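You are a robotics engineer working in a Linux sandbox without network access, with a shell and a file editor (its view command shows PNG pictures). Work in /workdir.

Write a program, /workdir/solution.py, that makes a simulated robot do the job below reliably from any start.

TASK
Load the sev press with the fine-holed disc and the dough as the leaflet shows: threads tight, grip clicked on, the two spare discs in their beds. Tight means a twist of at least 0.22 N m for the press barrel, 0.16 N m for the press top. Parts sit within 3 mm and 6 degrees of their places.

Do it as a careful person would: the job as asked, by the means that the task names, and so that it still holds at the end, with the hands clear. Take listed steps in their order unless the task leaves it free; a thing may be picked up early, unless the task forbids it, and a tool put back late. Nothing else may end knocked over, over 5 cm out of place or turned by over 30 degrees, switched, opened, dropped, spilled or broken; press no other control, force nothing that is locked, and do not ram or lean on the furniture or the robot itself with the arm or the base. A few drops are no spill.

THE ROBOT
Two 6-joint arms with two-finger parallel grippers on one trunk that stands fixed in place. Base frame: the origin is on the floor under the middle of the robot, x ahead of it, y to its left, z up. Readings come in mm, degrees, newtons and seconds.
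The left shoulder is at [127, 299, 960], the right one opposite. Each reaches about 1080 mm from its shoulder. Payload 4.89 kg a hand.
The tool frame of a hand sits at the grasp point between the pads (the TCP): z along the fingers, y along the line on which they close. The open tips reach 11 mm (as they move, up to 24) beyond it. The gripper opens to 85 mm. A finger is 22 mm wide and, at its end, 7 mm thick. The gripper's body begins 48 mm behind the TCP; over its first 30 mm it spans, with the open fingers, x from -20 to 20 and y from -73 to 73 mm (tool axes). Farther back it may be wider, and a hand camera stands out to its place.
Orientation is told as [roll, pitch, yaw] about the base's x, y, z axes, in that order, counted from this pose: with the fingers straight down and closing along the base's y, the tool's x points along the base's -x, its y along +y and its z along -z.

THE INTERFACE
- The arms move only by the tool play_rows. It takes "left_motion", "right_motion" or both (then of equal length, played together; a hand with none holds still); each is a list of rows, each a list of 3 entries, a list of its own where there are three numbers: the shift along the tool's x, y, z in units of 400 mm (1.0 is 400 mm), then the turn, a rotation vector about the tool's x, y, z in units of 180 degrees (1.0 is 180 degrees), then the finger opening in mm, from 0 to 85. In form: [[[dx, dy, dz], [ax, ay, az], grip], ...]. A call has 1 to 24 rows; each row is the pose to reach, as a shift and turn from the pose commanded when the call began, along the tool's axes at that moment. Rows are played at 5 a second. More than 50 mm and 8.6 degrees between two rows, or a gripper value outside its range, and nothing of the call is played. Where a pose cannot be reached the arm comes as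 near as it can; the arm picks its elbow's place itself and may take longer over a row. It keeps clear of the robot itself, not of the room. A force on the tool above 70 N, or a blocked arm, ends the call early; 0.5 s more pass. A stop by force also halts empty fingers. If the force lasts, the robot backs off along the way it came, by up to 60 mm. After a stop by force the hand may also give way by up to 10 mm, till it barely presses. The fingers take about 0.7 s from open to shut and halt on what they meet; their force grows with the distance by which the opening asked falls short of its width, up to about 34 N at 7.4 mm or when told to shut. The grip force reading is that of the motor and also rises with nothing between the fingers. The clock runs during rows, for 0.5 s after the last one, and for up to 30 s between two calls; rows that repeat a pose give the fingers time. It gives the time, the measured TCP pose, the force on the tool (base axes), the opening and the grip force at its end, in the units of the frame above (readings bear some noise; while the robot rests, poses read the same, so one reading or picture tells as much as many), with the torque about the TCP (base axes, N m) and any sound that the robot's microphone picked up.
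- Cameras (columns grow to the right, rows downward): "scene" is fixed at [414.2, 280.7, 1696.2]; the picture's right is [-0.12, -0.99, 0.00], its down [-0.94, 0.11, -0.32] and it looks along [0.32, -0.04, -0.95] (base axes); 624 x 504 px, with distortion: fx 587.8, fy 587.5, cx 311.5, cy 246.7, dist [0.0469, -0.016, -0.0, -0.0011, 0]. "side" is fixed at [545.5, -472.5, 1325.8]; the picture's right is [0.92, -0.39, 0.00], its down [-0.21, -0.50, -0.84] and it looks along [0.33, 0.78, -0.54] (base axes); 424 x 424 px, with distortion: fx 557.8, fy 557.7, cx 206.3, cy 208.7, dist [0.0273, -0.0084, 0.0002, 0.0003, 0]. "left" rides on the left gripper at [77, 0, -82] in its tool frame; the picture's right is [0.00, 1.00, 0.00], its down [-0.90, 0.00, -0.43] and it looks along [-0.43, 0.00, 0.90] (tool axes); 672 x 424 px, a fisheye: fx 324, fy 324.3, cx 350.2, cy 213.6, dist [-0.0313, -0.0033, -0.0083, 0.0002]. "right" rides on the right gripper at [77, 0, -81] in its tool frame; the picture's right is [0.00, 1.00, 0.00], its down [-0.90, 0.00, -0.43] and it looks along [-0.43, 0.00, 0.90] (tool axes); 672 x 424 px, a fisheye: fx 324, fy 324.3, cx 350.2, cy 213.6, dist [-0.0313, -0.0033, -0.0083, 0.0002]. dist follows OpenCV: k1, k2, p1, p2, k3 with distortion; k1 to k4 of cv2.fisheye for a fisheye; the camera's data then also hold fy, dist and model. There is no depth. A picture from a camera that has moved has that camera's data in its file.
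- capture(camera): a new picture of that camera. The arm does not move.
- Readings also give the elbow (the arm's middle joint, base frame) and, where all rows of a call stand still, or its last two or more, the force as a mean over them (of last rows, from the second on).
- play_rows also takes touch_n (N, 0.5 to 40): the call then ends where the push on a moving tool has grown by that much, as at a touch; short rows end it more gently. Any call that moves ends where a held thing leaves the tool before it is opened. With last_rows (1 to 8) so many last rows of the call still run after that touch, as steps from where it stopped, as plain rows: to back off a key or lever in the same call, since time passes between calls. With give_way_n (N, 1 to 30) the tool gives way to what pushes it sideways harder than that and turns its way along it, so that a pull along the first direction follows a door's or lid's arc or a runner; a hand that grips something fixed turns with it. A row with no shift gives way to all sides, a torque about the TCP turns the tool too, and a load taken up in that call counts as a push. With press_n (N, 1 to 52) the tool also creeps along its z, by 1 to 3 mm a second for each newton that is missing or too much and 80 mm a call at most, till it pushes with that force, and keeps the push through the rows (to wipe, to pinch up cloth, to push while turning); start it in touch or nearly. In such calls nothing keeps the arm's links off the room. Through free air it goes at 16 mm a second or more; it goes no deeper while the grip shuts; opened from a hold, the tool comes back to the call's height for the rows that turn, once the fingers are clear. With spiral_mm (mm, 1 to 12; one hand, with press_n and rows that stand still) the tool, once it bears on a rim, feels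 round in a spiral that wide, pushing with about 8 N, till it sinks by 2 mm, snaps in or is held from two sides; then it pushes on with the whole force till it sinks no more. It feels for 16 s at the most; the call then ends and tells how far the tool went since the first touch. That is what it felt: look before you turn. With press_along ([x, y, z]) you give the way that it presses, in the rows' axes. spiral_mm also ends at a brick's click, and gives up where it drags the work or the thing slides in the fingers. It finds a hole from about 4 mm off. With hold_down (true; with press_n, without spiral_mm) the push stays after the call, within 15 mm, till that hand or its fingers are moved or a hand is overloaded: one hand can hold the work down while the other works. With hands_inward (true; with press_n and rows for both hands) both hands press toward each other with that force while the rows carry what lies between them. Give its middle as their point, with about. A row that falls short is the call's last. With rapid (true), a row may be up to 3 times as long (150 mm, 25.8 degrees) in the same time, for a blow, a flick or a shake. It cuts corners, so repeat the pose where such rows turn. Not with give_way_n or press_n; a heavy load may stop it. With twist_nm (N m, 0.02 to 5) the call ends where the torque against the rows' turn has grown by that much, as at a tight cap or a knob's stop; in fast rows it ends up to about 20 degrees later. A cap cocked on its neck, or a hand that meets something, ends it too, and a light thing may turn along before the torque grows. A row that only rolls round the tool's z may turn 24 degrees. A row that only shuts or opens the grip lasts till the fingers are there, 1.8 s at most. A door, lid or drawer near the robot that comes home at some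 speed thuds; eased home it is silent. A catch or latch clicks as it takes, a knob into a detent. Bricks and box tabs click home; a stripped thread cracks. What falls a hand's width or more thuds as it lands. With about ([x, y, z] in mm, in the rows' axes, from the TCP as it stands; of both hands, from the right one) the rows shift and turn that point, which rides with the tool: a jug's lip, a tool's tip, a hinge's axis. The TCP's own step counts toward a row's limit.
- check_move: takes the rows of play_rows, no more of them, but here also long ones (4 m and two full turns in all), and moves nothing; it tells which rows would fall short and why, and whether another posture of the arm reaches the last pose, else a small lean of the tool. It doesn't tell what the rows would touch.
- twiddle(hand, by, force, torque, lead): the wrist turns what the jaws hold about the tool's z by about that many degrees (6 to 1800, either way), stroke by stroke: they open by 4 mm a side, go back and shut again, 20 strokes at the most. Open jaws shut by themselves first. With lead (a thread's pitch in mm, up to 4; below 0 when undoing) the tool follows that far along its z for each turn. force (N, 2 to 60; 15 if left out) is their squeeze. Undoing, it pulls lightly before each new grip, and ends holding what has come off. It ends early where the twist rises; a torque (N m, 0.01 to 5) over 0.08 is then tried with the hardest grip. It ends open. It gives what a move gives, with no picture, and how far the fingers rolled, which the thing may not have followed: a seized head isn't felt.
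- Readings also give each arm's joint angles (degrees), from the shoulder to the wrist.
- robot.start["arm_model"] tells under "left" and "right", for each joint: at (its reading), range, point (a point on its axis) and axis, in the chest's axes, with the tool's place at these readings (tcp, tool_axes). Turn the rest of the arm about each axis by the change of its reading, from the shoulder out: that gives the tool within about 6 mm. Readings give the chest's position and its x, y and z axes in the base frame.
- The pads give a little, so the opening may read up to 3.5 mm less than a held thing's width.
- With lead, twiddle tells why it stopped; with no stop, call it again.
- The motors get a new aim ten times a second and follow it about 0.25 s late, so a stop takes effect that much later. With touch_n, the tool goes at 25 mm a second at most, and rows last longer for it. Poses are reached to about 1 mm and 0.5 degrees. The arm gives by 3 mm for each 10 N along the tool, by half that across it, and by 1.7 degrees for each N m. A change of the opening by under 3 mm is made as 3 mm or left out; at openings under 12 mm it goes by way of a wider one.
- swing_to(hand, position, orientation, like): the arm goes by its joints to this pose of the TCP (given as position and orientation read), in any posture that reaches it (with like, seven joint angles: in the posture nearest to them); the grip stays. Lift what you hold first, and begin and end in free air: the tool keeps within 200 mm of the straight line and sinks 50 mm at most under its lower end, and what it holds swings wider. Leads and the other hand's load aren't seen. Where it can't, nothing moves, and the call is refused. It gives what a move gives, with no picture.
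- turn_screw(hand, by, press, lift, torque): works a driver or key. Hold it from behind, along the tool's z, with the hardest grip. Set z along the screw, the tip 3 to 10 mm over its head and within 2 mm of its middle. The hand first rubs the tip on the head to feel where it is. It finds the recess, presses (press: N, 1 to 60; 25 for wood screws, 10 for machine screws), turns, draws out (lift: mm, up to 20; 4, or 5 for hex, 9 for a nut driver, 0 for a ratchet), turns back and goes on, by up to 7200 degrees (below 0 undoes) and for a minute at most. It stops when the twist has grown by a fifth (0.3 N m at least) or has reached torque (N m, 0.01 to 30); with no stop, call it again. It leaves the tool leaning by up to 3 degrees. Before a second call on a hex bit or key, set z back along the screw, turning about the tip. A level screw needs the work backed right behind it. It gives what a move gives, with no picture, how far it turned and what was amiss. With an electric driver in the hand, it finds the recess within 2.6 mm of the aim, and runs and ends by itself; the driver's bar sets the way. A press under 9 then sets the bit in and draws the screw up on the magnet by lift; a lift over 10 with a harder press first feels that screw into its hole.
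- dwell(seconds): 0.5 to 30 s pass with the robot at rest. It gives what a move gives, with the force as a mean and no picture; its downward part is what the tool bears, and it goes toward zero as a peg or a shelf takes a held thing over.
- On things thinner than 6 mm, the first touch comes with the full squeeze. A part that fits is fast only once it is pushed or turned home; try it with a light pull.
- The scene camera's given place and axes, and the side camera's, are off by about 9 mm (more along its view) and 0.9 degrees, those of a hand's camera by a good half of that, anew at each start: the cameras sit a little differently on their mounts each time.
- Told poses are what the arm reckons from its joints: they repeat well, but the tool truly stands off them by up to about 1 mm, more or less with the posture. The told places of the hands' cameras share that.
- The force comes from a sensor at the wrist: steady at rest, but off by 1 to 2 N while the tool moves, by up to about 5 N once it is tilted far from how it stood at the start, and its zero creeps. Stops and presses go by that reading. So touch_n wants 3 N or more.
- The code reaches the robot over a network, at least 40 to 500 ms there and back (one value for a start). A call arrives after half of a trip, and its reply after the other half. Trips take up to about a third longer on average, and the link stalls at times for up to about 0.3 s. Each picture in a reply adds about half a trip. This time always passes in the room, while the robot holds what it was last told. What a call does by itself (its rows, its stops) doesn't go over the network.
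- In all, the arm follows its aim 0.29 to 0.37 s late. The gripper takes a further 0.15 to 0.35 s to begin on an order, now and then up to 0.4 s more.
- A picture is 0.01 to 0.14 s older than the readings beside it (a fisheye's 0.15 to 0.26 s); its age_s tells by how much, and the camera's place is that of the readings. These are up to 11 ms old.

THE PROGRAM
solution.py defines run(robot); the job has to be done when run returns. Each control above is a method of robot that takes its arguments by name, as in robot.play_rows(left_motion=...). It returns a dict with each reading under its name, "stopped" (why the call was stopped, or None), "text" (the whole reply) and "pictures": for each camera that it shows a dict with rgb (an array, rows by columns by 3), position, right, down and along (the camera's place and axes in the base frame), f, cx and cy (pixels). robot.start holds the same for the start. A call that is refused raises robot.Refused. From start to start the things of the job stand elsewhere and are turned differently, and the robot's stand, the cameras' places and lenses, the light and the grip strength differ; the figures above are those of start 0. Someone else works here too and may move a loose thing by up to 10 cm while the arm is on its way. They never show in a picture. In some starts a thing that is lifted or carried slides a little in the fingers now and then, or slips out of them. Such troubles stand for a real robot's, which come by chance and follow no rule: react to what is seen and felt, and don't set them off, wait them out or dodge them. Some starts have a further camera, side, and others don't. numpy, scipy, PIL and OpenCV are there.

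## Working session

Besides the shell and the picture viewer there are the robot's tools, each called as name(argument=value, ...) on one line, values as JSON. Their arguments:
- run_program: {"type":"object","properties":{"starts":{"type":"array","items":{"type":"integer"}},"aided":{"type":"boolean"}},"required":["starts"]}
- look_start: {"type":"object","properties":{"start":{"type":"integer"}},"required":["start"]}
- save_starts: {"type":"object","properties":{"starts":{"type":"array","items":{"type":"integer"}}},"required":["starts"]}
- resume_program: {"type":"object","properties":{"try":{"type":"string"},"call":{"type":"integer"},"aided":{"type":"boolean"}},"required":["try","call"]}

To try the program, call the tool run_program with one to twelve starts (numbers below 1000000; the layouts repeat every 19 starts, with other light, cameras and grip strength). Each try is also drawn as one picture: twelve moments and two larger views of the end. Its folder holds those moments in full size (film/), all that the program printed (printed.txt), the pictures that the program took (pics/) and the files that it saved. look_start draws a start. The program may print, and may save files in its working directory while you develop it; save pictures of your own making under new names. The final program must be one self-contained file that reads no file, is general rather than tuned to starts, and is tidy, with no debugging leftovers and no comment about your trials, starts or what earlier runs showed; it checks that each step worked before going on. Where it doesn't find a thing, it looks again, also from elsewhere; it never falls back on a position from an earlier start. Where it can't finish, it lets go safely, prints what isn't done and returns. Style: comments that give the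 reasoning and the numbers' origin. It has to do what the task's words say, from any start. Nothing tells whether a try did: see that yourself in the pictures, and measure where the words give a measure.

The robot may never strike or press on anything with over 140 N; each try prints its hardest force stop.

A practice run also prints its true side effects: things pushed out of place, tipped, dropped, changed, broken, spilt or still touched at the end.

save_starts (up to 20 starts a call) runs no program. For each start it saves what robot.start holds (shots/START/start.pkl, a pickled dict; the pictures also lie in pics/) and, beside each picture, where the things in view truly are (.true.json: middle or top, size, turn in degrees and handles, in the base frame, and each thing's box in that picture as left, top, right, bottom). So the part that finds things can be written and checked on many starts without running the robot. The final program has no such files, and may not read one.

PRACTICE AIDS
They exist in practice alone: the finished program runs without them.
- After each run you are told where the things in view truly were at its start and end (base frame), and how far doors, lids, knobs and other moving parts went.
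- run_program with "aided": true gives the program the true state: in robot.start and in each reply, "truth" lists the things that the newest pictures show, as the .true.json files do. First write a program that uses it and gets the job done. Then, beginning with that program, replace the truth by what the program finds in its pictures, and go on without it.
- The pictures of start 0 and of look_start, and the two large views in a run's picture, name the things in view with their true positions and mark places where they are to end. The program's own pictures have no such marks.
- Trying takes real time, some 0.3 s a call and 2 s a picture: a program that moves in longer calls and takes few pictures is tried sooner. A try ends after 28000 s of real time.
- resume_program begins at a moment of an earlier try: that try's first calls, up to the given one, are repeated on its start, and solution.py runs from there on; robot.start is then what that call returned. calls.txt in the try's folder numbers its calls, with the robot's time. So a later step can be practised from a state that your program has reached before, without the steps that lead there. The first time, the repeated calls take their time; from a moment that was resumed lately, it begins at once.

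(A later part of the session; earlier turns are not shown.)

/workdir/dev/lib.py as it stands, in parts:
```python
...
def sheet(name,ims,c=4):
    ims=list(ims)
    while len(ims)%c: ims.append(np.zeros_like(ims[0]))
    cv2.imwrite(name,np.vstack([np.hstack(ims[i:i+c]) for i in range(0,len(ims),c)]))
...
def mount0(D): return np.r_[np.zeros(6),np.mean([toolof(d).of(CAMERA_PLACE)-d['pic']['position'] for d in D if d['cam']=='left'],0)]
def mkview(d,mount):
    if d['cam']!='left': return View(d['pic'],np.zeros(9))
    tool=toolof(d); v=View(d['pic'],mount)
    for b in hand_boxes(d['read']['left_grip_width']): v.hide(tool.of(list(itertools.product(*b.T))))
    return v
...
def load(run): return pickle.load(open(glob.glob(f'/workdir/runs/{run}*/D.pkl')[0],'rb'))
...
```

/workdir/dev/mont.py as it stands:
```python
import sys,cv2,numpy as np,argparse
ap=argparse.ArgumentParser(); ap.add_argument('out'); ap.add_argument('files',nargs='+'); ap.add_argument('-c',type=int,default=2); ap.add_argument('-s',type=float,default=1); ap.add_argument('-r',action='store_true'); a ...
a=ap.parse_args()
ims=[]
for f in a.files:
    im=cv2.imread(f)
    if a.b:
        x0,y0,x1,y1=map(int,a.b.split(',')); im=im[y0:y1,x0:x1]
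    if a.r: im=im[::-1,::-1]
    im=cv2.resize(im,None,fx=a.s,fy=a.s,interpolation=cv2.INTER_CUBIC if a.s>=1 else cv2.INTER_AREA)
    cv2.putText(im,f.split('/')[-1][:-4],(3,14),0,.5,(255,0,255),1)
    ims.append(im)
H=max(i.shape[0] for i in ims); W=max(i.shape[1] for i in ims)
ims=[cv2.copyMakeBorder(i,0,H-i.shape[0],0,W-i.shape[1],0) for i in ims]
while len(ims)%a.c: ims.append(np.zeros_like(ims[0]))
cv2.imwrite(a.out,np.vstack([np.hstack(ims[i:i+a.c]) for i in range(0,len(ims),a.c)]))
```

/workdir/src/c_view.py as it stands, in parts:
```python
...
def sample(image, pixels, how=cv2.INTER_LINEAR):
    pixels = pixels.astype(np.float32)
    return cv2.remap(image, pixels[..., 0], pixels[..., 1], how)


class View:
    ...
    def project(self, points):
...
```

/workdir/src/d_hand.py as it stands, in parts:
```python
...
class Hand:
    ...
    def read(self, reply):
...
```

run_program(starts=[19,20,21,22,23,24,25,26,27,28,29,30], aided=true)

```text
start 19: the program ran to its end; ended at 25 s after 16 calls; force stops 0; side effects: none; picture: runs/017_start19/film.png
truly, at the start (base frame, mm): sev press stand middle [847.0, 229.0, 754.0], turned -110.0 degrees; six-sided ring middle [711.0, 439.0, 749.0], turned 24.0 degrees; fine-holed disc middle [660.0, 249.0, 761.0], turned -98.0 degrees; potato dough roll middle [967.0, -14.0, 770.0], turned -101.0 degrees; plunger middle [907.0, 434.0, 795.0], turned 168.0 degrees; star disc middle [649.0, 172.0, 761.0], turned -98.0 degrees; slotted disc middle [671.0, 327.0, 761.0], turned -98.0 degrees; press barrel middle [627.0, 462.0, 765.0], turned -13.0 degrees; press top middle [811.0, 424.0, 753.0], turned 51.0 degrees; wooden palm grip middle [703.0, 8.0, 759.0], turned -36.0 degrees;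 disc board middle [660.0, 249.0, 750.0], turned -98.0 degrees; folded blue t-shirt middle [825.0, -178.0, 771.0], turned -89.0 degrees; folded blue t-shirt middle [823.0, -175.0, 750.0], turned -91.0 degrees; steel saucer middle [857.0, 50.0, 745.0], turned 180.0 degrees
truly, at the end (base frame, mm): sev press stand middle [847.0, 229.0, 754.0], turned -110.0 degrees; six-sided ring middle [711.0, 439.0, 749.0], turned 24.0 degrees; fine-holed disc middle [660.0, 249.0, 761.0], turned -98.0 degrees; potato dough roll middle [967.0, -14.0, 770.0], turned -101.0 degrees; plunger middle [907.0, 434.0, 795.0], turned 168.0 degrees; star disc middle [649.0, 172.0, 761.0], turned -98.0 degrees; slotted disc middle [671.0, 327.0, 761.0], turned -98.0 degrees; press barrel middle [627.0, 462.0, 765.0], turned -13.0 degrees; press top middle [811.0, 424.0, 753.0], turned 51.0 degrees; wooden palm grip middle [703.0, 8.0, 759.0], turned -36.0 degrees; disc board middle [660.0, 249.0, 750.0], turned -98.0 degrees; steel saucer middle [857.0, 50.0, 745.0], turned 180.0 degrees; sev press leaflet middle [1060.0, 244.0, 873.0], turned -91.0 degrees
[ 739.6  239.9 1049.7]

start 20: the program ran to its end; ended at 21 s after 16 calls; force stops 0; side effects: none; picture: runs/017_start20/film.png
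truly, at the start (base frame, mm): sev press stand middle [831.0, 295.0, 754.0], turned -91.0 degrees; six-sided ring middle [684.0, 351.0, 749.0], turned -124.0 degrees; fine-holed disc middle [694.0, 161.0, 761.0], turned -90.0 degrees; potato dough roll middle [763.0, 103.0, 770.0], turned 13.0 degrees; plunger middle [928.0, 373.0, 795.0], turned -52.0 degrees; star disc middle [694.0, 83.0, 761.0], turned -90.0 degrees; slotted disc middle [694.0, 239.0, 761.0], turned -90.0 degrees; press barrel middle [788.0, 496.0, 765.0], turned -9.0 degrees; press top middle [896.0, 483.0, 753.0], turned 111.0 degrees; wooden palm grip middle [615.0, 108.0, 759.0], turned 126.0 degrees; folded blue t-shirt middle [825.0, -128.0, 771.0], turned -89.0 degrees; folded blue t-shirt middle [823.0, -125.0, 750.0], turned -91.0 degrees; disc board middle [694.0, 161.0, 750.0], turned -90.0 degrees
truly, at the end (base frame, mm): sev press stand middle [831.0, 295.0, 754.0], turned -91.0 degrees; six-sided ring middle [684.0, 351.0, 749.0], turned -124.0 degrees; fine-holed disc middle [694.0, 161.0, 761.0], turned -90.0 degrees; potato dough roll middle [763.0, 103.0, 770.0], turned 13.0 degrees; plunger middle [928.0, 373.0, 795.0], turned -52.0 degrees; star disc middle [694.0, 83.0, 761.0], turned -90.0 degrees; slotted disc middle [694.0, 239.0, 761.0], turned -90.0 degrees; press barrel middle [788.0, 496.0, 765.0], turned -9.0 degrees; press top middle [896.0, 483.0, 753.0], turned 111.0 degrees; wooden palm grip middle [615.0, 108.0, 759.0], turned 126.0 degrees; disc board middle [694.0, 161.0, 750.0], turned -90.0 degrees; steel saucer middle [857.0, 100.0, 745.0], turned 180.0 degrees; sev press leaflet middle [1071.0, 290.0, 873.0], turned -90.0 degrees
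[ 740.   239.9 1049.8]

start 21: the program ran to its end; ended at 20 s after 16 calls; force stops 0; side effects: none; picture: runs/017_start21/film.png
truly, at the start (base frame, mm): sev press stand middle [831.0, 284.0, 754.0], turned -73.0 degrees; six-sided ring middle [693.0, 368.0, 749.0], turned 1.0 degrees; fine-holed disc middle [693.0, 203.0, 761.0], turned -79.0 degrees; potato dough roll middle [891.0, 128.0, 770.0], turned -94.0 degrees; plunger middle [872.0, 476.0, 795.0], turned 61.0 degrees; star disc middle [708.0, 127.0, 761.0], turned -79.0 degrees; slotted disc middle [678.0, 280.0, 761.0], turned -79.0 degrees; press barrel middle [668.0, 486.0, 765.0], turned 109.0 degrees; press top middle [783.0, 461.0, 753.0], turned -30.0 degrees; wooden palm grip middle [717.0, -7.0, 759.0], turned -122.0 degrees; folded blue t-shirt middle [825.0, -178.0, 771.0], turned -89.0 degrees; folded blue t-shirt middle [823.0, -175.0, 750.0], turned -91.0 degrees; disc board middle [693.0, 203.0, 750.0], turned -79.0 degrees; steel saucer middle [857.0, 50.0, 745.0], turned 180.0 degrees
truly, at the end (base frame, mm): sev press stand middle [831.0, 284.0, 754.0], turned -73.0 degrees; six-sided ring middle [693.0, 368.0, 749.0], turned 1.0 degrees; fine-holed disc middle [693.0, 203.0, 761.0], turned -79.0 degrees; potato dough roll middle [891.0, 128.0, 770.0], turned -94.0 degrees; plunger middle [872.0, 476.0, 795.0], turned 61.0 degrees; star disc middle [708.0, 127.0, 761.0], turned -79.0 degrees; slotted disc middle [678.0, 280.0, 761.0], turned -79.0 degrees; press barrel middle [668.0, 486.0, 765.0], turned 109.0 degrees; press top middle [783.0, 461.0, 753.0], turned -30.0 degrees; wooden palm grip middle [717.0, -7.0, 759.0], turned -122.0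 degrees; disc board middle [693.0, 203.0, 750.0], turned -79.0 degrees; steel saucer middle [857.0, 50.0, 745.0], turned 180.0 degrees; sev press leaflet middle [1079.0, 239.0, 873.0], turned -90.0 degrees
[ 740.2  239.8 1050.8]

start 22: the program ran to its end; ended at 19 s after 16 calls; force stops 0; side effects: none; picture: runs/017_start22/film.png
truly, at the start (base frame, mm): sev press stand middle [834.0, 268.0, 754.0], turned 123.0 degrees; six-sided ring middle [661.0, 347.0, 749.0], turned -37.0 degrees; fine-holed disc middle [692.0, 185.0, 761.0], turned -90.0 degrees; potato dough roll middle [622.0, 165.0, 770.0], turned 66.0 degrees; plunger middle [909.0, 440.0, 795.0], turned 72.0 degrees; star disc middle [692.0, 107.0, 761.0], turned -90.0 degrees; slotted disc middle [692.0, 263.0, 761.0], turned -90.0 degrees; press barrel middle [716.0, 479.0, 765.0], turned -107.0 degrees; press top middle [836.0, 464.0, 753.0], turned -92.0 degrees; wooden palm grip middle [739.0, -2.0, 759.0], turned 75.0 degrees; disc board middle [692.0, 185.0, 750.0], turned -90.0 degrees; steel saucer middle [857.0, 50.0, 745.0], turned 180.0 degrees; folded blue t-shirt middle [825.0, -178.0, 771.0], turned -89.0 degrees; folded blue t-shirt middle [823.0, -175.0, 750.0], turned -91.0 degrees
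truly, at the end (base frame, mm): sev press stand middle [834.0, 268.0, 754.0], turned 123.0 degrees; six-sided ring middle [661.0, 347.0, 749.0], turned -37.0 degrees; fine-holed disc middle [692.0, 185.0, 761.0], turned -90.0 degrees; potato dough roll middle [622.0, 165.0, 770.0], turned 66.0 degrees; plunger middle [909.0, 440.0, 795.0], turned 72.0 degrees; star disc middle [692.0, 107.0, 761.0], turned -90.0 degrees; slotted disc middle [692.0, 263.0, 761.0], turned -90.0 degrees; press barrel middle [716.0, 479.0, 765.0], turned -107.0 degrees; press top middle [836.0, 464.0, 753.0], turned -92.0 degrees; wooden palm grip middle [739.0, -2.0, 759.0], turned 75.0 degrees; disc board middle [692.0, 185.0, 750.0], turned -90.0 degrees; steel saucer middle [857.0, 50.0, 745.0], turned 180.0 degrees; sev press leaflet middle [1063.0, 226.0, 873.0], turned -90.0 degrees
[ 740.1  240.3 1050.7]

start 23: the program ran to its end; ended at 21 s after 16 calls; force stops 0; side effects: none; picture: runs/017_start23/film.png
truly, at the start (base frame, mm): sev press stand middle [853.0, 237.0, 754.0], turned -120.0 degrees; six-sided ring middle [648.0, 324.0, 749.0], turned 63.0 degrees; fine-holed disc middle [672.0, 158.0, 761.0], turned -74.0 degrees; potato dough roll middle [930.0, 70.0, 770.0], turned -12.0 degrees; plunger middle [941.0, 478.0, 795.0], turned -158.0 degrees; star disc middle [694.0, 83.0, 761.0], turned -74.0 degrees; slotted disc middle [650.0, 233.0, 761.0], turned -74.0 degrees; press barrel middle [647.0, 455.0, 765.0], turned -133.0 degrees; press top middle [763.0, 449.0, 753.0], turned 0.0 degrees; wooden palm grip middle [744.0, -22.0, 759.0], turned 95.0 degrees; disc board middle [672.0, 158.0, 750.0], turned -74.0 degrees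; steel saucer middle [857.0, 50.0, 745.0], turned 180.0 degrees; folded blue t-shirt middle [825.0, -178.0, 771.0], turned -89.0 degrees; folded blue t-shirt middle [823.0, -175.0, 750.0], turned -91.0 degrees
truly, at the end (base frame, mm): sev press stand middle [853.0, 237.0, 754.0], turned -120.0 degrees; six-sided ring middle [648.0, 324.0, 749.0], turned 63.0 degrees; fine-holed disc middle [672.0, 158.0, 761.0], turned -74.0 degrees; potato dough roll middle [930.0, 70.0, 770.0], turned -12.0 degrees; plunger middle [941.0, 478.0, 795.0], turned -158.0 degrees; star disc middle [694.0, 83.0, 761.0], turned -74.0 degrees; slotted disc middle [650.0, 233.0, 761.0], turned -74.0 degrees; press barrel middle [647.0, 455.0, 765.0], turned -133.0 degrees; press top middle [763.0, 449.0, 753.0], turned 0.0 degrees; wooden palm grip middle [744.0, -22.0, 759.0], turned 95.0 degrees; disc board middle [672.0, 158.0, 750.0], turned -74.0 degrees; steel saucer middle [857.0, 50.0, 745.0], turned 180.0 degrees; sev press leaflet middle [1072.0, 216.0, 873.0], turned -89.0 degrees
[ 739.9  240.  1049.9]

start 24: the program ran to its end; ended at 18 s after 16 calls; force stops 0; side effects: none; picture: runs/017_start24/film.png
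truly, at the start (base frame, mm): sev press stand middle [864.0, 233.0, 754.0], turned -100.0 degrees; six-sided ring middle [727.0, 374.0, 749.0], turned -38.0 degrees; fine-holed disc middle [750.0, 190.0, 761.0], turned -90.0 degrees; potato dough roll middle [972.0, 155.0, 770.0], turned 102.0 degrees; plunger middle [925.0, 431.0, 795.0], turned 21.0 degrees; star disc middle [749.0, 112.0, 761.0], turned -90.0 degrees; slotted disc middle [750.0, 268.0, 761.0], turned -90.0 degrees; press barrel middle [723.0, 462.0, 792.0], turned 166.0 degrees; press top middle [820.0, 403.0, 753.0], turned 97.0 degrees; wooden palm grip middle [812.0, 41.0, 759.0], turned -86.0 degrees
truly, at the end (base frame, mm): sev press stand middle [864.0, 233.0, 754.0], turned -100.0 degrees; six-sided ring middle [727.0, 374.0, 749.0], turned -38.0 degrees; fine-holed disc middle [750.0, 190.0, 761.0], turned -90.0 degrees; potato dough roll middle [972.0, 155.0, 770.0], turned 102.0 degrees; plunger middle [925.0, 431.0, 795.0], turned 21.0 degrees; star disc middle [749.0, 112.0, 761.0], turned -90.0 degrees; slotted disc middle [750.0, 268.0, 761.0], turned -90.0 degrees; press barrel middle [723.0, 462.0, 792.0], turned 166.0 degrees; press top middle [820.0, 403.0, 753.0], turned 97.0 degrees; wooden palm grip middle [812.0, 41.0, 759.0], turned -86.0 degrees; disc board middle [750.0, 190.0, 750.0], turned -90.0 degrees; steel saucer middle [907.0, 50.0, 745.0], turned 180.0 degrees; sev press leaflet middle [1120.0, 234.0, 873.0], turned -92.0 degrees
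[ 740.4  239.9 1050.8]

start 25: the program ran to its end; ended at 18 s after 16 calls; force stops 0; side effects: none; picture: runs/017_start25/film.png
truly, at the start (base frame, mm): sev press stand middle [869.0, 241.0, 754.0], turned -80.0 degrees; six-sided ring middle [672.0, 367.0, 749.0], turned -24.0 degrees; fine-holed disc middle [715.0, 207.0, 761.0], turned -80.0 degrees; potato dough roll middle [754.0, 4.0, 770.0], turned -106.0 degrees; plunger middle [930.0, 456.0, 795.0], turned 13.0 degrees; star disc middle [728.0, 130.0, 761.0], turned -80.0 degrees; slotted disc middle [702.0, 284.0, 761.0], turned -80.0 degrees; press barrel middle [655.0, 460.0, 765.0], turned 173.0 degrees; press top middle [812.0, 440.0, 753.0], turned -141.0 degrees; wooden palm grip middle [683.0, 13.0, 759.0], turned -83.0 degrees; disc board middle [715.0, 207.0, 750.0], turned -80.0 degrees; folded blue t-shirt middle [825.0, -178.0, 771.0], turned -89.0 degrees; folded blue t-shirt middle [823.0, -175.0, 750.0], turned -91.0 degrees; steel saucer middle [857.0, 50.0, 745.0], turned 180.0 degrees
truly, at the end (base frame, mm): sev press stand middle [869.0, 241.0, 754.0], turned -80.0 degrees; six-sided ring middle [672.0, 367.0, 749.0], turned -24.0 degrees; fine-holed disc middle [715.0, 207.0, 761.0], turned -80.0 degrees; potato dough roll middle [754.0, 4.0, 770.0], turned -106.0 degrees; plunger middle [930.0, 456.0, 795.0], turned 13.0 degrees; star disc middle [728.0, 130.0, 761.0], turned -80.0 degrees; slotted disc middle [702.0, 284.0, 761.0], turned -80.0 degrees; press barrel middle [655.0, 460.0, 765.0], turned 173.0 degrees; press top middle [812.0, 440.0, 753.0], turned -141.0 degrees; wooden palm grip middle [683.0, 13.0, 759.0], turned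 -83.0 degrees; disc board middle [715.0, 207.0, 750.0], turned -80.0 degrees; steel saucer middle [857.0, 50.0, 745.0], turned 180.0 degrees; sev press leaflet middle [1080.0, 217.0, 873.0], turned -90.0 degrees
[ 740.4  240.3 1049.9]

start 26: the program ran to its end; ended at 21 s after 16 calls; force stops 0; side effects: none; picture: runs/017_start26/film.png
truly, at the start (base frame, mm): sev press stand middle [894.0, 318.0, 754.0], turned 93.0 degrees; six-sided ring middle [741.0, 500.0, 749.0], turned 25.0 degrees; fine-holed disc middle [698.0, 235.0, 761.0], turned -87.0 degrees; potato dough roll middle [625.0, 247.0, 770.0], turned -2.0 degrees; plunger middle [901.0, 485.0, 795.0], turned 129.0 degrees; star disc middle [702.0, 157.0, 761.0], turned -87.0 degrees; slotted disc middle [694.0, 313.0, 761.0], turned -87.0 degrees; press barrel middle [622.0, 520.0, 765.0], turned -98.0 degrees; press top middle [715.0, 402.0, 753.0], turned -132.0 degrees; wooden palm grip middle [674.0, 68.0, 759.0], turned -28.0 degrees; disc board middle [698.0, 235.0, 750.0], turned -87.0 degrees; folded blue t-shirt middle [825.0, -128.0, 771.0], turned -89.0 degrees; folded blue t-shirt middle [823.0, -125.0, 750.0], turned -91.0 degrees; steel saucer middle [857.0, 100.0, 745.0], turned 180.0 degrees
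truly, at the end (base frame, mm): sev press stand middle [894.0, 318.0, 754.0], turned 93.0 degrees; six-sided ring middle [741.0, 500.0, 749.0], turned 25.0 degrees; fine-holed disc middle [698.0, 235.0, 761.0], turned -87.0 degrees; potato dough roll middle [625.0, 247.0, 770.0], turned -2.0 degrees; plunger middle [901.0, 485.0, 795.0], turned 129.0 degrees; star disc middle [702.0, 157.0, 761.0], turned -87.0 degrees; slotted disc middle [694.0, 313.0, 761.0], turned -87.0 degrees; press barrel middle [622.0, 520.0, 765.0], turned -98.0 degrees; press top middle [715.0, 402.0, 753.0], turned -132.0 degrees; wooden palm grip middle [674.0, 68.0, 759.0], turned -28.0 degrees; disc board middle [698.0, 235.0, 750.0], turned -87.0 degrees; steel saucer middle [857.0, 100.0, 745.0], turned 180.0 degrees; sev press leaflet middle [1074.0, 288.0, 873.0], turned -90.0 degrees
[ 740.1  240.  1049.5]

start 27: the program ran to its end; ended at 21 s after 16 calls; force stops 0; side effects: none; picture: runs/017_start27/film.png
truly, at the start (base frame, mm): sev press stand middle [812.0, 225.0, 754.0], turned -100.0 degrees; six-sided ring middle [716.0, 443.0, 749.0], turned 10.0 degrees; fine-holed disc middle [689.0, 213.0, 761.0], turned -80.0 degrees; potato dough roll middle [756.0, 44.0, 770.0], turned 19.0 degrees; plunger middle [917.0, 410.0, 795.0], turned 60.0 degrees; star disc middle [702.0, 137.0, 761.0], turned -80.0 degrees; slotted disc middle [675.0, 290.0, 761.0], turned -80.0 degrees; press barrel middle [930.0, 260.0, 765.0], turned 70.0 degrees; press top middle [810.0, 409.0, 753.0], turned -175.0 degrees; wooden palm grip middle [658.0, -7.0, 759.0], turned -165.0 degrees; disc board middle [689.0, 213.0, 750.0], turned -80.0 degrees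; steel saucer middle [857.0, 50.0, 745.0], turned 180.0 degrees; folded blue t-shirt middle [825.0, -178.0, 771.0], turned -89.0 degrees; folded blue t-shirt middle [823.0, -175.0, 750.0], turned -91.0 degrees
truly, at the end (base frame, mm): sev press stand middle [812.0, 225.0, 754.0], turned -100.0 degrees; six-sided ring middle [716.0, 443.0, 749.0], turned 10.0 degrees; fine-holed disc middle [689.0, 213.0, 761.0], turned -80.0 degrees; potato dough roll middle [756.0, 44.0, 770.0], turned 19.0 degrees; plunger middle [917.0, 410.0, 795.0], turned 60.0 degrees; star disc middle [702.0, 137.0, 761.0], turned -80.0 degrees; slotted disc middle [675.0, 290.0, 761.0], turned -80.0 degrees; press barrel middle [930.0, 260.0, 765.0], turned 70.0 degrees; press top middle [810.0, 409.0, 753.0], turned -175.0 degrees; wooden palm grip middle [658.0, -7.0, 759.0], turned -165.0 degrees; disc board middle [689.0, 213.0, 750.0], turned -80.0 degrees; steel saucer middle [857.0, 50.0, 745.0], turned 180.0 degrees; sev press leaflet middle [1071.0, 240.0, 873.0], turned -90.0 degrees
[ 739.4  240.2 1049.4]

start 28: the program ran to its end; ended at 19 s after 16 calls; force stops 0; side effects: none; picture: runs/017_start28/film.png
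truly, at the start (base frame, mm): sev press stand middle [808.0, 229.0, 754.0], turned -94.0 degrees; six-sided ring middle [680.0, 382.0, 749.0], turned -121.0 degrees; fine-holed disc middle [686.0, 145.0, 761.0], turned -101.0 degrees; potato dough roll middle [773.0, 42.0, 770.0], turned -80.0 degrees; plunger middle [896.0, 430.0, 795.0], turned 162.0 degrees; star disc middle [672.0, 69.0, 761.0], turned -101.0 degrees; slotted disc middle [701.0, 222.0, 761.0], turned -101.0 degrees; press barrel middle [702.0, 482.0, 765.0], turned 166.0 degrees; press top middle [815.0, 424.0, 753.0], turned -80.0 degrees; wooden palm grip middle [907.0, 251.0, 759.0], turned -104.0 degrees; disc board middle [686.0, 145.0, 750.0], turned -101.0 degrees; steel saucer middle [857.0, 50.0, 745.0], turned 180.0 degrees; folded blue t-shirt middle [825.0, -178.0, 771.0], turned -89.0 degrees; folded blue t-shirt middle [823.0, -175.0, 750.0], turned -91.0 degrees
truly, at the end (base frame, mm): sev press stand middle [808.0, 229.0, 754.0], turned -94.0 degrees; six-sided ring middle [680.0, 382.0, 749.0], turned -121.0 degrees; fine-holed disc middle [686.0, 145.0, 761.0], turned -101.0 degrees; potato dough roll middle [773.0, 42.0, 770.0], turned -80.0 degrees; plunger middle [896.0, 430.0, 795.0], turned 162.0 degrees; star disc middle [672.0, 69.0, 761.0], turned -101.0 degrees; slotted disc middle [701.0, 222.0, 761.0], turned -101.0 degrees; press barrel middle [702.0, 482.0, 765.0], turned 166.0 degrees; press top middle [815.0, 424.0, 753.0], turned -80.0 degrees; wooden palm grip middle [907.0, 251.0, 759.0], turned -104.0 degrees; disc board middle [686.0, 145.0, 750.0], turned -101.0 degrees; steel saucer middle [857.0, 50.0, 745.0], turned 180.0 degrees; sev press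 leaflet middle [1068.0, 239.0, 873.0], turned -90.0 degrees
[ 740.   239.9 1050.3]

start 29: the program ran to its end; ended at 22 s after 16 calls; force stops 0; side effects: none; picture: runs/017_start29/film.png
truly, at the start (base frame, mm): sev press stand middle [824.0, 243.0, 754.0], turned 90.0 degrees; six-sided ring middle [672.0, 350.0, 749.0], turned 179.0 degrees; fine-holed disc middle [720.0, 199.0, 761.0], turned -86.0 degrees; potato dough roll middle [633.0, 247.0, 770.0], turned 113.0 degrees; plunger middle [861.0, 408.0, 795.0], turned -59.0 degrees; star disc middle [725.0, 121.0, 761.0], turned -86.0 degrees; slotted disc middle [714.0, 277.0, 761.0], turned -86.0 degrees; press barrel middle [756.0, 449.0, 765.0], turned -26.0 degrees; press top middle [648.0, 437.0, 753.0], turned 88.0 degrees; wooden palm grip middle [683.0, 18.0, 759.0], turned -40.0 degrees; folded blue t-shirt middle [825.0, -178.0, 771.0], turned -89.0 degrees; folded blue t-shirt middle [823.0, -175.0, 750.0], turned -91.0 degrees; disc board middle [720.0, 199.0, 750.0], turned -86.0 degrees; steel saucer middle [857.0, 50.0, 745.0], turned 180.0 degrees
truly, at the end (base frame, mm): sev press stand middle [824.0, 243.0, 754.0], turned 90.0 degrees; six-sided ring middle [672.0, 350.0, 749.0], turned 179.0 degrees; fine-holed disc middle [720.0, 199.0, 761.0], turned -86.0 degrees; potato dough roll middle [633.0, 247.0, 770.0], turned 113.0 degrees; plunger middle [861.0, 408.0, 795.0], turned -59.0 degrees; star disc middle [725.0, 121.0, 761.0], turned -86.0 degrees; slotted disc middle [714.0, 277.0, 761.0], turned -86.0 degrees; press barrel middle [756.0, 449.0, 765.0], turned -26.0 degrees; press top middle [648.0, 437.0, 753.0], turned 88.0 degrees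; wooden palm grip middle [683.0, 18.0, 759.0], turned -40.0 degrees; disc board middle [720.0, 199.0, 750.0], turned -86.0 degrees; sev press leaflet middle [1036.0, 223.0, 873.0], turned -89.0 degrees; steel saucer middle [857.0, 50.0, 745.0], turned 180.0 degrees
[ 739.9  240.3 1049.3]

start 30: the program ran to its end; ended at 18 s after 16 calls; force stops 0; side effects: none; picture: runs/017_start30/film.png
truly, at the start (base frame, mm): sev press stand middle [899.0, 276.0, 754.0], turned -127.0 degrees; six-sided ring middle [745.0, 351.0, 749.0], turned -93.0 degrees; fine-holed disc middle [723.0, 180.0, 761.0], turned -98.0 degrees; potato dough roll middle [808.0, 19.0, 770.0], turned -14.0 degrees; plunger middle [921.0, 452.0, 795.0], turned 167.0 degrees; star disc middle [712.0, 103.0, 761.0], turned -98.0 degrees; slotted disc middle [734.0, 257.0, 761.0], turned -98.0 degrees; press barrel middle [691.0, 444.0, 765.0], turned -51.0 degrees; press top middle [797.0, 451.0, 753.0], turned 145.0 degrees; wooden palm grip middle [815.0, 91.0, 759.0], turned 34.0 degrees; disc board middle [723.0, 180.0, 750.0], turned -98.0 degrees; folded blue t-shirt middle [875.0, -178.0, 771.0], turned -89.0 degrees; folded blue t-shirt middle [873.0, -175.0, 750.0], turned -91.0 degrees
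truly, at the end (base frame, mm): sev press stand middle [899.0, 276.0, 754.0], turned -127.0 degrees; six-sided ring middle [745.0, 351.0, 749.0], turned -93.0 degrees; fine-holed disc middle [723.0, 180.0, 761.0], turned -98.0 degrees; potato dough roll middle [808.0, 19.0, 770.0], turned -14.0 degrees; plunger middle [921.0, 452.0, 795.0], turned 167.0 degrees; star disc middle [712.0, 103.0, 761.0], turned -98.0 degrees; slotted disc middle [734.0, 257.0, 761.0], turned -98.0 degrees; press barrel middle [691.0, 444.0, 765.0], turned -51.0 degrees; press top middle [797.0, 451.0, 753.0], turned 145.0 degrees; wooden palm grip middle [815.0, 91.0, 759.0], turned 34.0 degrees; disc board middle [723.0, 180.0, 750.0], turned -98.0 degrees; steel saucer middle [907.0, 50.0, 745.0], turned 180.0 degrees; sev press leaflet middle [1127.0, 219.0, 873.0], turned -90.0 degrees
[ 740.1  240.1 1049.1]
```

run_program(starts=[31,32,33,34,35,36,37], aided=true)

```text
start 31: the program ran to its end; ended at 21 s after 16 calls; force stops 0; side effects: none; picture: runs/018_start31/film.png
truly, at the start (base frame, mm): sev press stand middle [881.0, 284.0, 754.0], turned -93.0 degrees; six-sided ring middle [660.0, 389.0, 749.0], turned -175.0 degrees; fine-holed disc middle [769.0, 309.0, 761.0], turned -92.0 degrees; potato dough roll middle [654.0, 197.0, 770.0], turned -146.0 degrees; plunger middle [626.0, 513.0, 795.0], turned 137.0 degrees; star disc middle [767.0, 231.0, 761.0], turned -92.0 degrees; slotted disc middle [771.0, 387.0, 761.0], turned -92.0 degrees; press barrel middle [720.0, 542.0, 765.0], turned -74.0 degrees; press top middle [875.0, 471.0, 753.0], turned 93.0 degrees; wooden palm grip middle [673.0, 65.0, 759.0], turned 84.0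 degrees; folded blue t-shirt middle [825.0, -128.0, 771.0], turned -89.0 degrees; folded blue t-shirt middle [823.0, -125.0, 750.0], turned -91.0 degrees; steel saucer middle [857.0, 100.0, 745.0], turned 180.0 degrees
truly, at the end (base frame, mm): sev press stand middle [881.0, 284.0, 754.0], turned -93.0 degrees; six-sided ring middle [660.0, 389.0, 749.0], turned -175.0 degrees; fine-holed disc middle [769.0, 309.0, 761.0], turned -92.0 degrees; potato dough roll middle [654.0, 197.0, 770.0], turned -146.0 degrees; plunger middle [626.0, 513.0, 795.0], turned 137.0 degrees; star disc middle [767.0, 231.0, 761.0], turned -92.0 degrees; slotted disc middle [771.0, 387.0, 761.0], turned -92.0 degrees; press barrel middle [720.0, 542.0, 765.0], turned -74.0 degrees; press top middle [875.0, 471.0, 753.0], turned 93.0 degrees; wooden palm grip middle [673.0, 65.0, 759.0], turned 84.0 degrees; disc board middle [769.0, 309.0, 750.0], turned -92.0 degrees; steel saucer middle [857.0, 100.0, 745.0], turned 180.0 degrees; sev press leaflet middle [1057.0, 238.0, 873.0], turned -88.0 degrees
[ 739.2  240.  1050.7]

start 32: the program ran to its end; ended at 19 s after 16 calls; force stops 0; side effects: none; picture: runs/018_start32/film.png
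truly, at the start (base frame, mm): sev press stand middle [830.0, 294.0, 754.0], turned -78.0 degrees; six-sided ring middle [643.0, 391.0, 749.0], turned 160.0 degrees; fine-holed disc middle [684.0, 175.0, 761.0], turned -98.0 degrees; potato dough roll middle [927.0, 100.0, 770.0], turned -9.0 degrees; plunger middle [923.0, 481.0, 795.0], turned 155.0 degrees; star disc middle [673.0, 98.0, 761.0], turned -98.0 degrees; slotted disc middle [694.0, 253.0, 761.0], turned -98.0 degrees; press barrel middle [735.0, 486.0, 792.0], turned -163.0 degrees; press top middle [833.0, 495.0, 753.0], turned -142.0 degrees; wooden palm grip middle [766.0, 136.0, 759.0], turned 78.0 degrees; disc board middle [684.0, 175.0, 750.0], turned -98.0 degrees; folded blue t-shirt middle [825.0, -128.0, 771.0], turned -89.0 degrees; folded blue t-shirt middle [823.0, -125.0, 750.0], turned -91.0 degrees
truly, at the end (base frame, mm): sev press stand middle [830.0, 294.0, 754.0], turned -78.0 degrees; six-sided ring middle [643.0, 391.0, 749.0], turned 160.0 degrees; fine-holed disc middle [684.0, 175.0, 761.0], turned -98.0 degrees; potato dough roll middle [927.0, 100.0, 770.0], turned -9.0 degrees; plunger middle [923.0, 481.0, 795.0], turned 155.0 degrees; star disc middle [673.0, 98.0, 761.0], turned -98.0 degrees; slotted disc middle [694.0, 253.0, 761.0], turned -98.0 degrees; press barrel middle [735.0, 486.0, 792.0], turned -163.0 degrees; press top middle [833.0, 495.0, 753.0], turned -142.0 degrees; wooden palm grip middle [766.0, 136.0, 759.0], turned 78.0 degrees; disc board middle [684.0, 175.0, 750.0], turned -98.0 degrees; steel saucer middle [857.0, 100.0, 745.0], turned 180.0 degrees; sev press leaflet middle [1071.0, 290.0, 873.0], turned -90.0 degrees
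[ 739.8  240.2 1050.2]

start 33: the program ran to its end; ended at 19 s after 16 calls; force stops 0; side effects: none; picture: runs/018_start33/film.png
truly, at the start (base frame, mm): sev press stand middle [851.0, 235.0, 754.0], turned 69.0 degrees; six-sided ring middle [620.0, 306.0, 749.0], turned 145.0 degrees; fine-holed disc middle [685.0, 139.0, 761.0], turned -80.0 degrees; potato dough roll middle [638.0, -17.0, 770.0], turned -103.0 degrees; plunger middle [660.0, 417.0, 795.0], turned -87.0 degrees; star disc middle [698.0, 62.0, 761.0], turned -80.0 degrees; slotted disc middle [672.0, 216.0, 761.0], turned -80.0 degrees; press barrel middle [768.0, 431.0, 765.0], turned 169.0 degrees; press top middle [914.0, 440.0, 753.0], turned -155.0 degrees; wooden palm grip middle [766.0, 13.0, 759.0], turned -9.0 degrees; disc board middle [685.0, 139.0, 750.0], turned -80.0 degrees; folded blue t-shirt middle [825.0, -178.0, 771.0], turned -89.0 degrees; folded blue t-shirt middle [823.0, -175.0, 750.0], turned -91.0 degrees; steel saucer middle [857.0, 50.0, 745.0], turned 180.0 degrees
truly, at the end (base frame, mm): sev press stand middle [851.0, 235.0, 754.0], turned 69.0 degrees; six-sided ring middle [620.0, 306.0, 749.0], turned 145.0 degrees; fine-holed disc middle [685.0, 139.0, 761.0], turned -80.0 degrees; potato dough roll middle [638.0, -17.0, 770.0], turned -103.0 degrees; plunger middle [660.0, 417.0, 795.0], turned -87.0 degrees; star disc middle [698.0, 62.0, 761.0], turned -80.0 degrees; slotted disc middle [672.0, 216.0, 761.0], turned -80.0 degrees; press barrel middle [768.0, 431.0, 765.0], turned 169.0 degrees; press top middle [914.0, 440.0, 753.0], turned -155.0 degrees; wooden palm grip middle [766.0, 13.0, 759.0], turned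 -9.0 degrees; disc board middle [685.0, 139.0, 750.0], turned -80.0 degrees; steel saucer middle [857.0, 50.0, 745.0], turned 180.0 degrees; sev press leaflet middle [1076.0, 218.0, 873.0], turned -89.0 degrees
[ 740.   240.3 1050.6]

start 34: the program ran to its end; ended at 19 s after 16 calls; force stops 0; side effects: none; picture: runs/018_start34/film.png
truly, at the start (base frame, mm): sev press stand middle [857.0, 229.0, 754.0], turned -94.0 degrees; six-sided ring middle [697.0, 379.0, 749.0], turned -63.0 degrees; fine-holed disc middle [747.0, 173.0, 761.0], turned -90.0 degrees; potato dough roll middle [987.0, 20.0, 770.0], turned 157.0 degrees; plunger middle [973.0, 351.0, 795.0], turned 99.0 degrees; star disc middle [747.0, 95.0, 761.0], turned -90.0 degrees; slotted disc middle [747.0, 251.0, 761.0], turned -90.0 degrees; press barrel middle [948.0, 445.0, 765.0], turned -44.0 degrees; press top middle [795.0, 399.0, 753.0], turned -22.0 degrees; wooden palm grip middle [687.0, -14.0, 759.0], turned 103.0 degrees
truly, at the end (base frame, mm): sev press stand middle [857.0, 229.0, 754.0], turned -94.0 degrees; six-sided ring middle [697.0, 379.0, 749.0], turned -63.0 degrees; fine-holed disc middle [747.0, 173.0, 761.0], turned -90.0 degrees; potato dough roll middle [987.0, 20.0, 770.0], turned 157.0 degrees; plunger middle [973.0, 351.0, 795.0], turned 99.0 degrees; star disc middle [747.0, 95.0, 761.0], turned -90.0 degrees; slotted disc middle [747.0, 251.0, 761.0], turned -90.0 degrees; press barrel middle [948.0, 445.0, 765.0], turned -44.0 degrees; press top middle [795.0, 399.0, 753.0], turned -22.0 degrees; wooden palm grip middle [687.0, -14.0, 759.0], turned 103.0 degrees; disc board middle [747.0, 173.0, 750.0], turned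 -90.0 degrees; steel saucer middle [907.0, 50.0, 745.0], turned 180.0 degrees; sev press leaflet middle [1128.0, 258.0, 873.0], turned -91.0 degrees
[ 740.2  240.2 1050. ]

start 35: the program ran to its end; ended at 21 s after 16 calls; force stops 0; side effects: none; picture: runs/018_start35/film.png
truly, at the start (base frame, mm): sev press stand middle [801.0, 234.0, 754.0], turned -95.0 degrees; six-sided ring middle [659.0, 370.0, 749.0], turned -93.0 degrees; fine-holed disc middle [679.0, 178.0, 761.0], turned -91.0 degrees; potato dough roll middle [808.0, 4.0, 770.0], turned -85.0 degrees; plunger middle [889.0, 506.0, 795.0], turned 48.0 degrees; star disc middle [678.0, 100.0, 761.0], turned -91.0 degrees; slotted disc middle [680.0, 256.0, 761.0], turned -91.0 degrees; press barrel middle [763.0, 495.0, 765.0], turned -61.0 degrees; press top middle [800.0, 401.0, 753.0], turned -51.0 degrees; wooden palm grip middle [767.0, 70.0, 759.0], turned -27.0 degrees; disc board middle [679.0, 178.0, 750.0], turned -91.0 degrees; folded blue t-shirt middle [825.0, -178.0, 771.0], turned -89.0 degrees; steel saucer middle [857.0, 50.0, 745.0], turned 180.0 degrees; folded blue t-shirt middle [823.0, -175.0, 750.0], turned -91.0 degrees
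truly, at the end (base frame, mm): sev press stand middle [801.0, 234.0, 754.0], turned -95.0 degrees; six-sided ring middle [659.0, 370.0, 749.0], turned -93.0 degrees; fine-holed disc middle [679.0, 178.0, 761.0], turned -91.0 degrees; potato dough roll middle [808.0, 4.0, 770.0], turned -85.0 degrees; plunger middle [889.0, 506.0, 795.0], turned 48.0 degrees; star disc middle [678.0, 100.0, 761.0], turned -91.0 degrees; slotted disc middle [680.0, 256.0, 761.0], turned -91.0 degrees; press barrel middle [763.0, 495.0, 765.0], turned -61.0 degrees; press top middle [800.0, 401.0, 753.0], turned -51.0 degrees; wooden palm grip middle [767.0, 70.0, 759.0], turned -27.0 degrees; disc board middle [679.0, 178.0, 750.0], turned -91.0 degrees; steel saucer middle [857.0, 50.0, 745.0], turned 180.0 degrees; sev press leaflet middle [1048.0, 173.0, 873.0], turned -96.0 degrees
[ 740.3  240.  1049.8]

start 36: the program ran to its end; ended at 21 s after 16 calls; force stops 0; side effects: none; picture: runs/018_start36/film.png
truly, at the start (base frame, mm): sev press stand middle [850.0, 221.0, 754.0], turned -90.0 degrees; six-sided ring middle [716.0, 338.0, 749.0], turned -56.0 degrees; fine-holed disc middle [747.0, 171.0, 761.0], turned -91.0 degrees; potato dough roll middle [740.0, 13.0, 770.0], turned -41.0 degrees; plunger middle [958.0, 138.0, 795.0], turned 86.0 degrees; star disc middle [745.0, 93.0, 761.0], turned -91.0 degrees; slotted disc middle [748.0, 249.0, 761.0], turned -91.0 degrees; press barrel middle [709.0, 462.0, 765.0], turned 90.0 degrees; press top middle [834.0, 414.0, 753.0], turned 165.0 degrees; wooden palm grip middle [677.0, 214.0, 759.0], turned 170.0 degrees; disc board middle [747.0, 171.0, 750.0], turned -91.0 degrees; folded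 blue t-shirt middle [875.0, -178.0, 771.0], turned -89.0 degrees
truly, at the end (base frame, mm): sev press stand middle [850.0, 221.0, 754.0], turned -90.0 degrees; six-sided ring middle [716.0, 338.0, 749.0], turned -56.0 degrees; fine-holed disc middle [747.0, 171.0, 761.0], turned -91.0 degrees; potato dough roll middle [740.0, 13.0, 770.0], turned -41.0 degrees; plunger middle [958.0, 138.0, 795.0], turned 86.0 degrees; star disc middle [745.0, 93.0, 761.0], turned -91.0 degrees; slotted disc middle [748.0, 249.0, 761.0], turned -91.0 degrees; press barrel middle [709.0, 462.0, 765.0], turned 90.0 degrees; press top middle [834.0, 414.0, 753.0], turned 165.0 degrees; wooden palm grip middle [677.0, 214.0, 759.0], turned 170.0 degrees; disc board middle [747.0, 171.0, 750.0], turned -91.0 degrees; steel saucer middle [907.0, 50.0, 745.0], turned 180.0 degrees; sev press leaflet middle [1122.0, 272.0, 873.0], turned -91.0 degrees
[ 739.6  239.9 1050. ]

start 37: the program ran to its end; ended at 19 s after 16 calls; force stops 0; side effects: none; picture: runs/018_start37/film.png
truly, at the start (base frame, mm): sev press stand middle [891.0, 242.0, 754.0], turned -95.0 degrees; six-sided ring middle [1006.0, 395.0, 749.0], turned 57.0 degrees; fine-holed disc middle [774.0, 147.0, 761.0], turned -83.0 degrees; potato dough roll middle [886.0, 78.0, 770.0], turned 82.0 degrees; plunger middle [997.0, 236.0, 795.0], turned -174.0 degrees; star disc middle [783.0, 70.0, 761.0], turned -83.0 degrees; slotted disc middle [764.0, 225.0, 761.0], turned -83.0 degrees; press barrel middle [828.0, 482.0, 765.0], turned -50.0 degrees; press top middle [783.0, 366.0, 753.0], turned -104.0 degrees; wooden palm grip middle [859.0, -8.0, 759.0], turned -72.0 degrees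; disc board middle [774.0, 147.0, 750.0], turned -83.0 degrees
truly, at the end (base frame, mm): sev press stand middle [891.0, 242.0, 754.0], turned -95.0 degrees; six-sided ring middle [1006.0, 395.0, 749.0], turned 57.0 degrees; fine-holed disc middle [774.0, 147.0, 761.0], turned -83.0 degrees; potato dough roll middle [886.0, 78.0, 770.0], turned 82.0 degrees; plunger middle [997.0, 236.0, 795.0], turned -174.0 degrees; star disc middle [783.0, 70.0, 761.0], turned -83.0 degrees; slotted disc middle [764.0, 225.0, 761.0], turned -83.0 degrees; press barrel middle [828.0, 482.0, 765.0], turned -50.0 degrees; press top middle [783.0, 366.0, 753.0], turned -104.0 degrees; wooden palm grip middle [859.0, -8.0, 759.0], turned -72.0 degrees; disc board middle [774.0, 147.0, 750.0], turned -83.0 degrees; steel saucer middle [957.0, 50.0, 745.0], turned 180.0 degrees
[ 740.1  240.1 1049.6]
```

```bash
cd /workdir
python3 dev/mont.py tmp/m.png $(ls runs/018_start31/pics/*.png | head -4) $(ls runs/018_start34/pics/*.png | head -2) -c 2 -r
```

```text
(no output)
```

View /workdir/tmp/m.png

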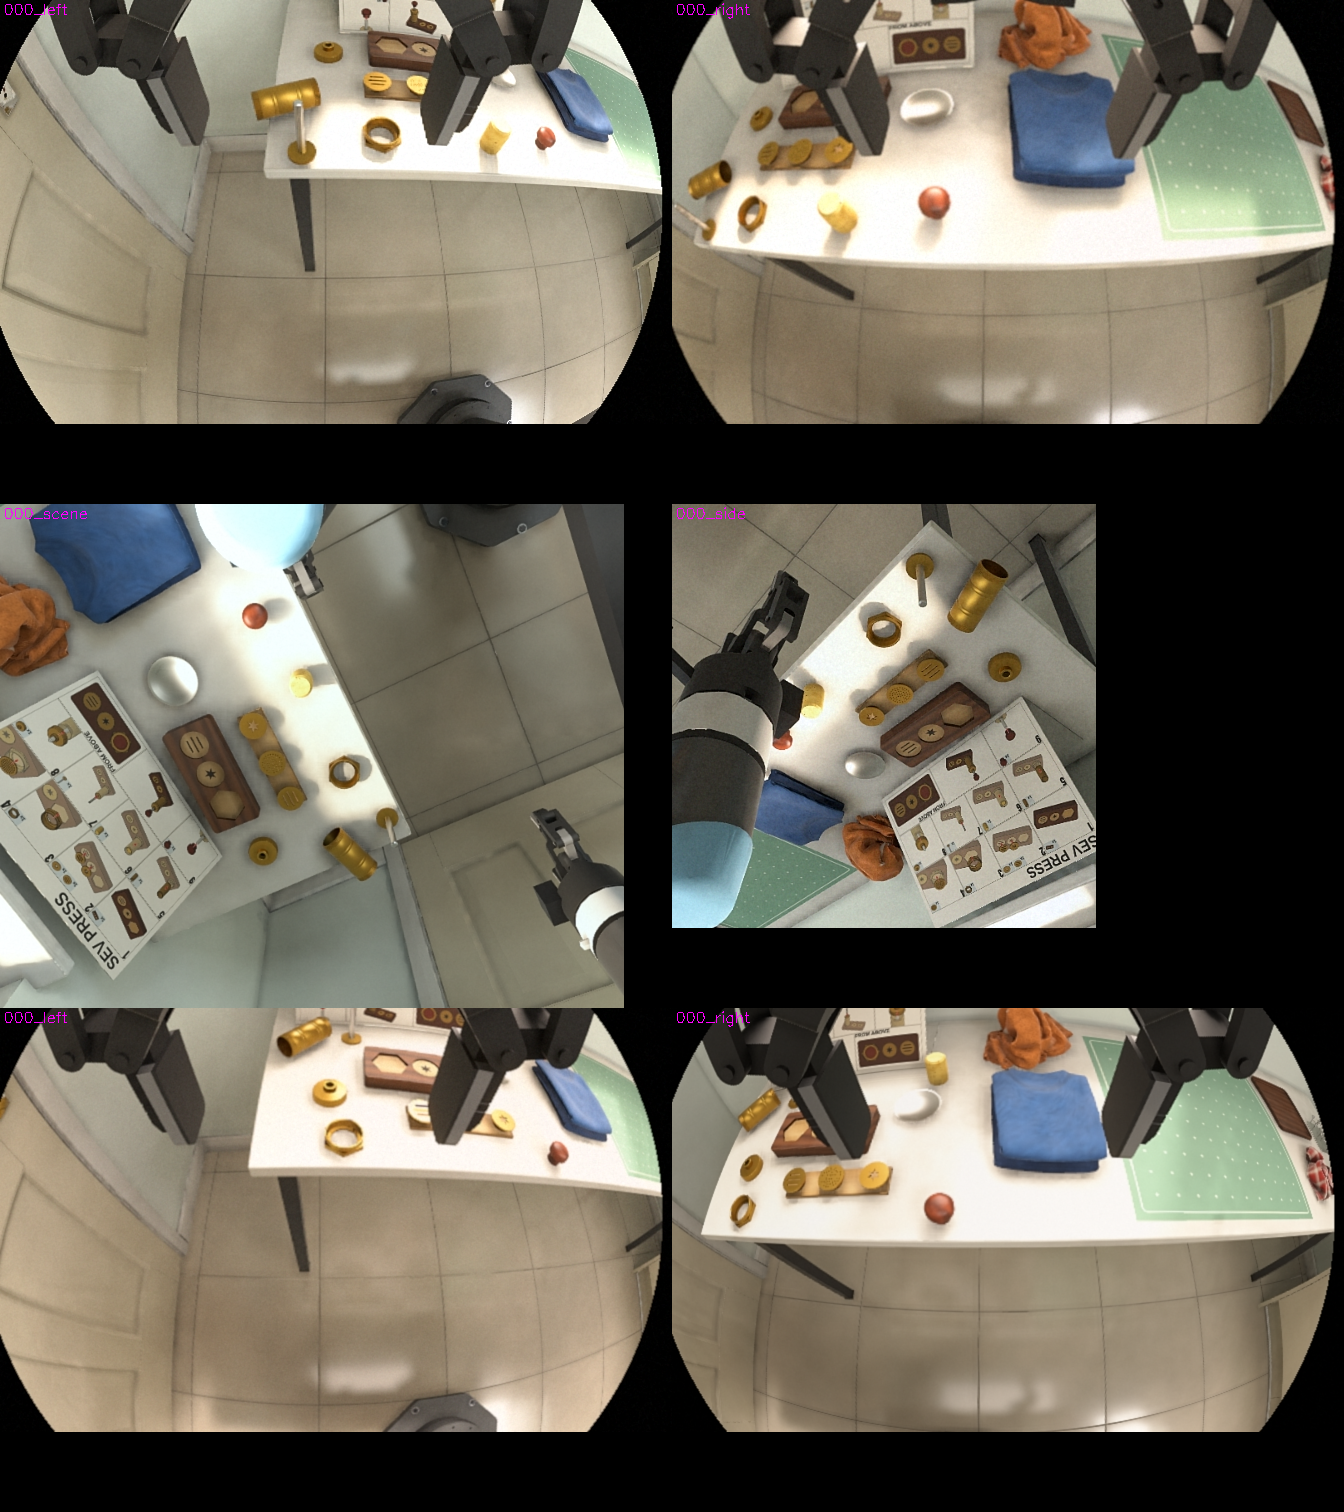

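```bash
cd /workdir
cat > dev/t1.py <<'EOF'
exec(open('/workdir/dev/lib.py').read())
def loadk(k): return pickle.load(open(glob.glob(f'/workdir/runs/01[78]_start{k}/D.pkl')[0],'rb'))
X,Y=np.meshgrid(np.arange(1100,540,-2.),np.arange(660,-160,-2.),indexing='ij')
def warmth(v):
    px=v.rgb[v.usable>0]; b=px.sum(1); lo,hi=np.percentile(b,[55,90]); white=np.median(px[(b>=lo)&(b<=hi)],0)
    c=v.rgb/white
    return (c[...,0]-c[...,2])/(c[...,0]+.1)
ims=[]
for k in map(int,sys.argv[1:]):
    D=loadk(k); m=mount0(D); vs=[mkview(d,m) for d in D[:4]]
    P=np.stack([X,Y,np.full_like(X,748)],-1)
    W=np.stack([np.where(sample(v.usable,v.project(P))>.99,sample(warmth(v),v.project(P)),np.nan) for v in vs])
    C=np.stack([np.where(sample(v.usable,v.project(P))[...,None]>.99,sample(v.rgb,v.project(P)),np.nan) for v in vs])
    w=np.nan_to_num(np.fmin.reduce(W,0)); 
    ims.append(np.nan_to_num(np.nanmean(C,0))[...,::-1].astype(np.uint8))
    ims.append(cv2.applyColorMap(np.clip(w*400,0,255).astype(np.uint8),cv2.COLORMAP_JET))
sheet('/workdir/tmp/m.png',ims,4)
EOF
python3 -W ignore dev/t1.py 19 23 27 31 34 37
```

```text
(no output)
```

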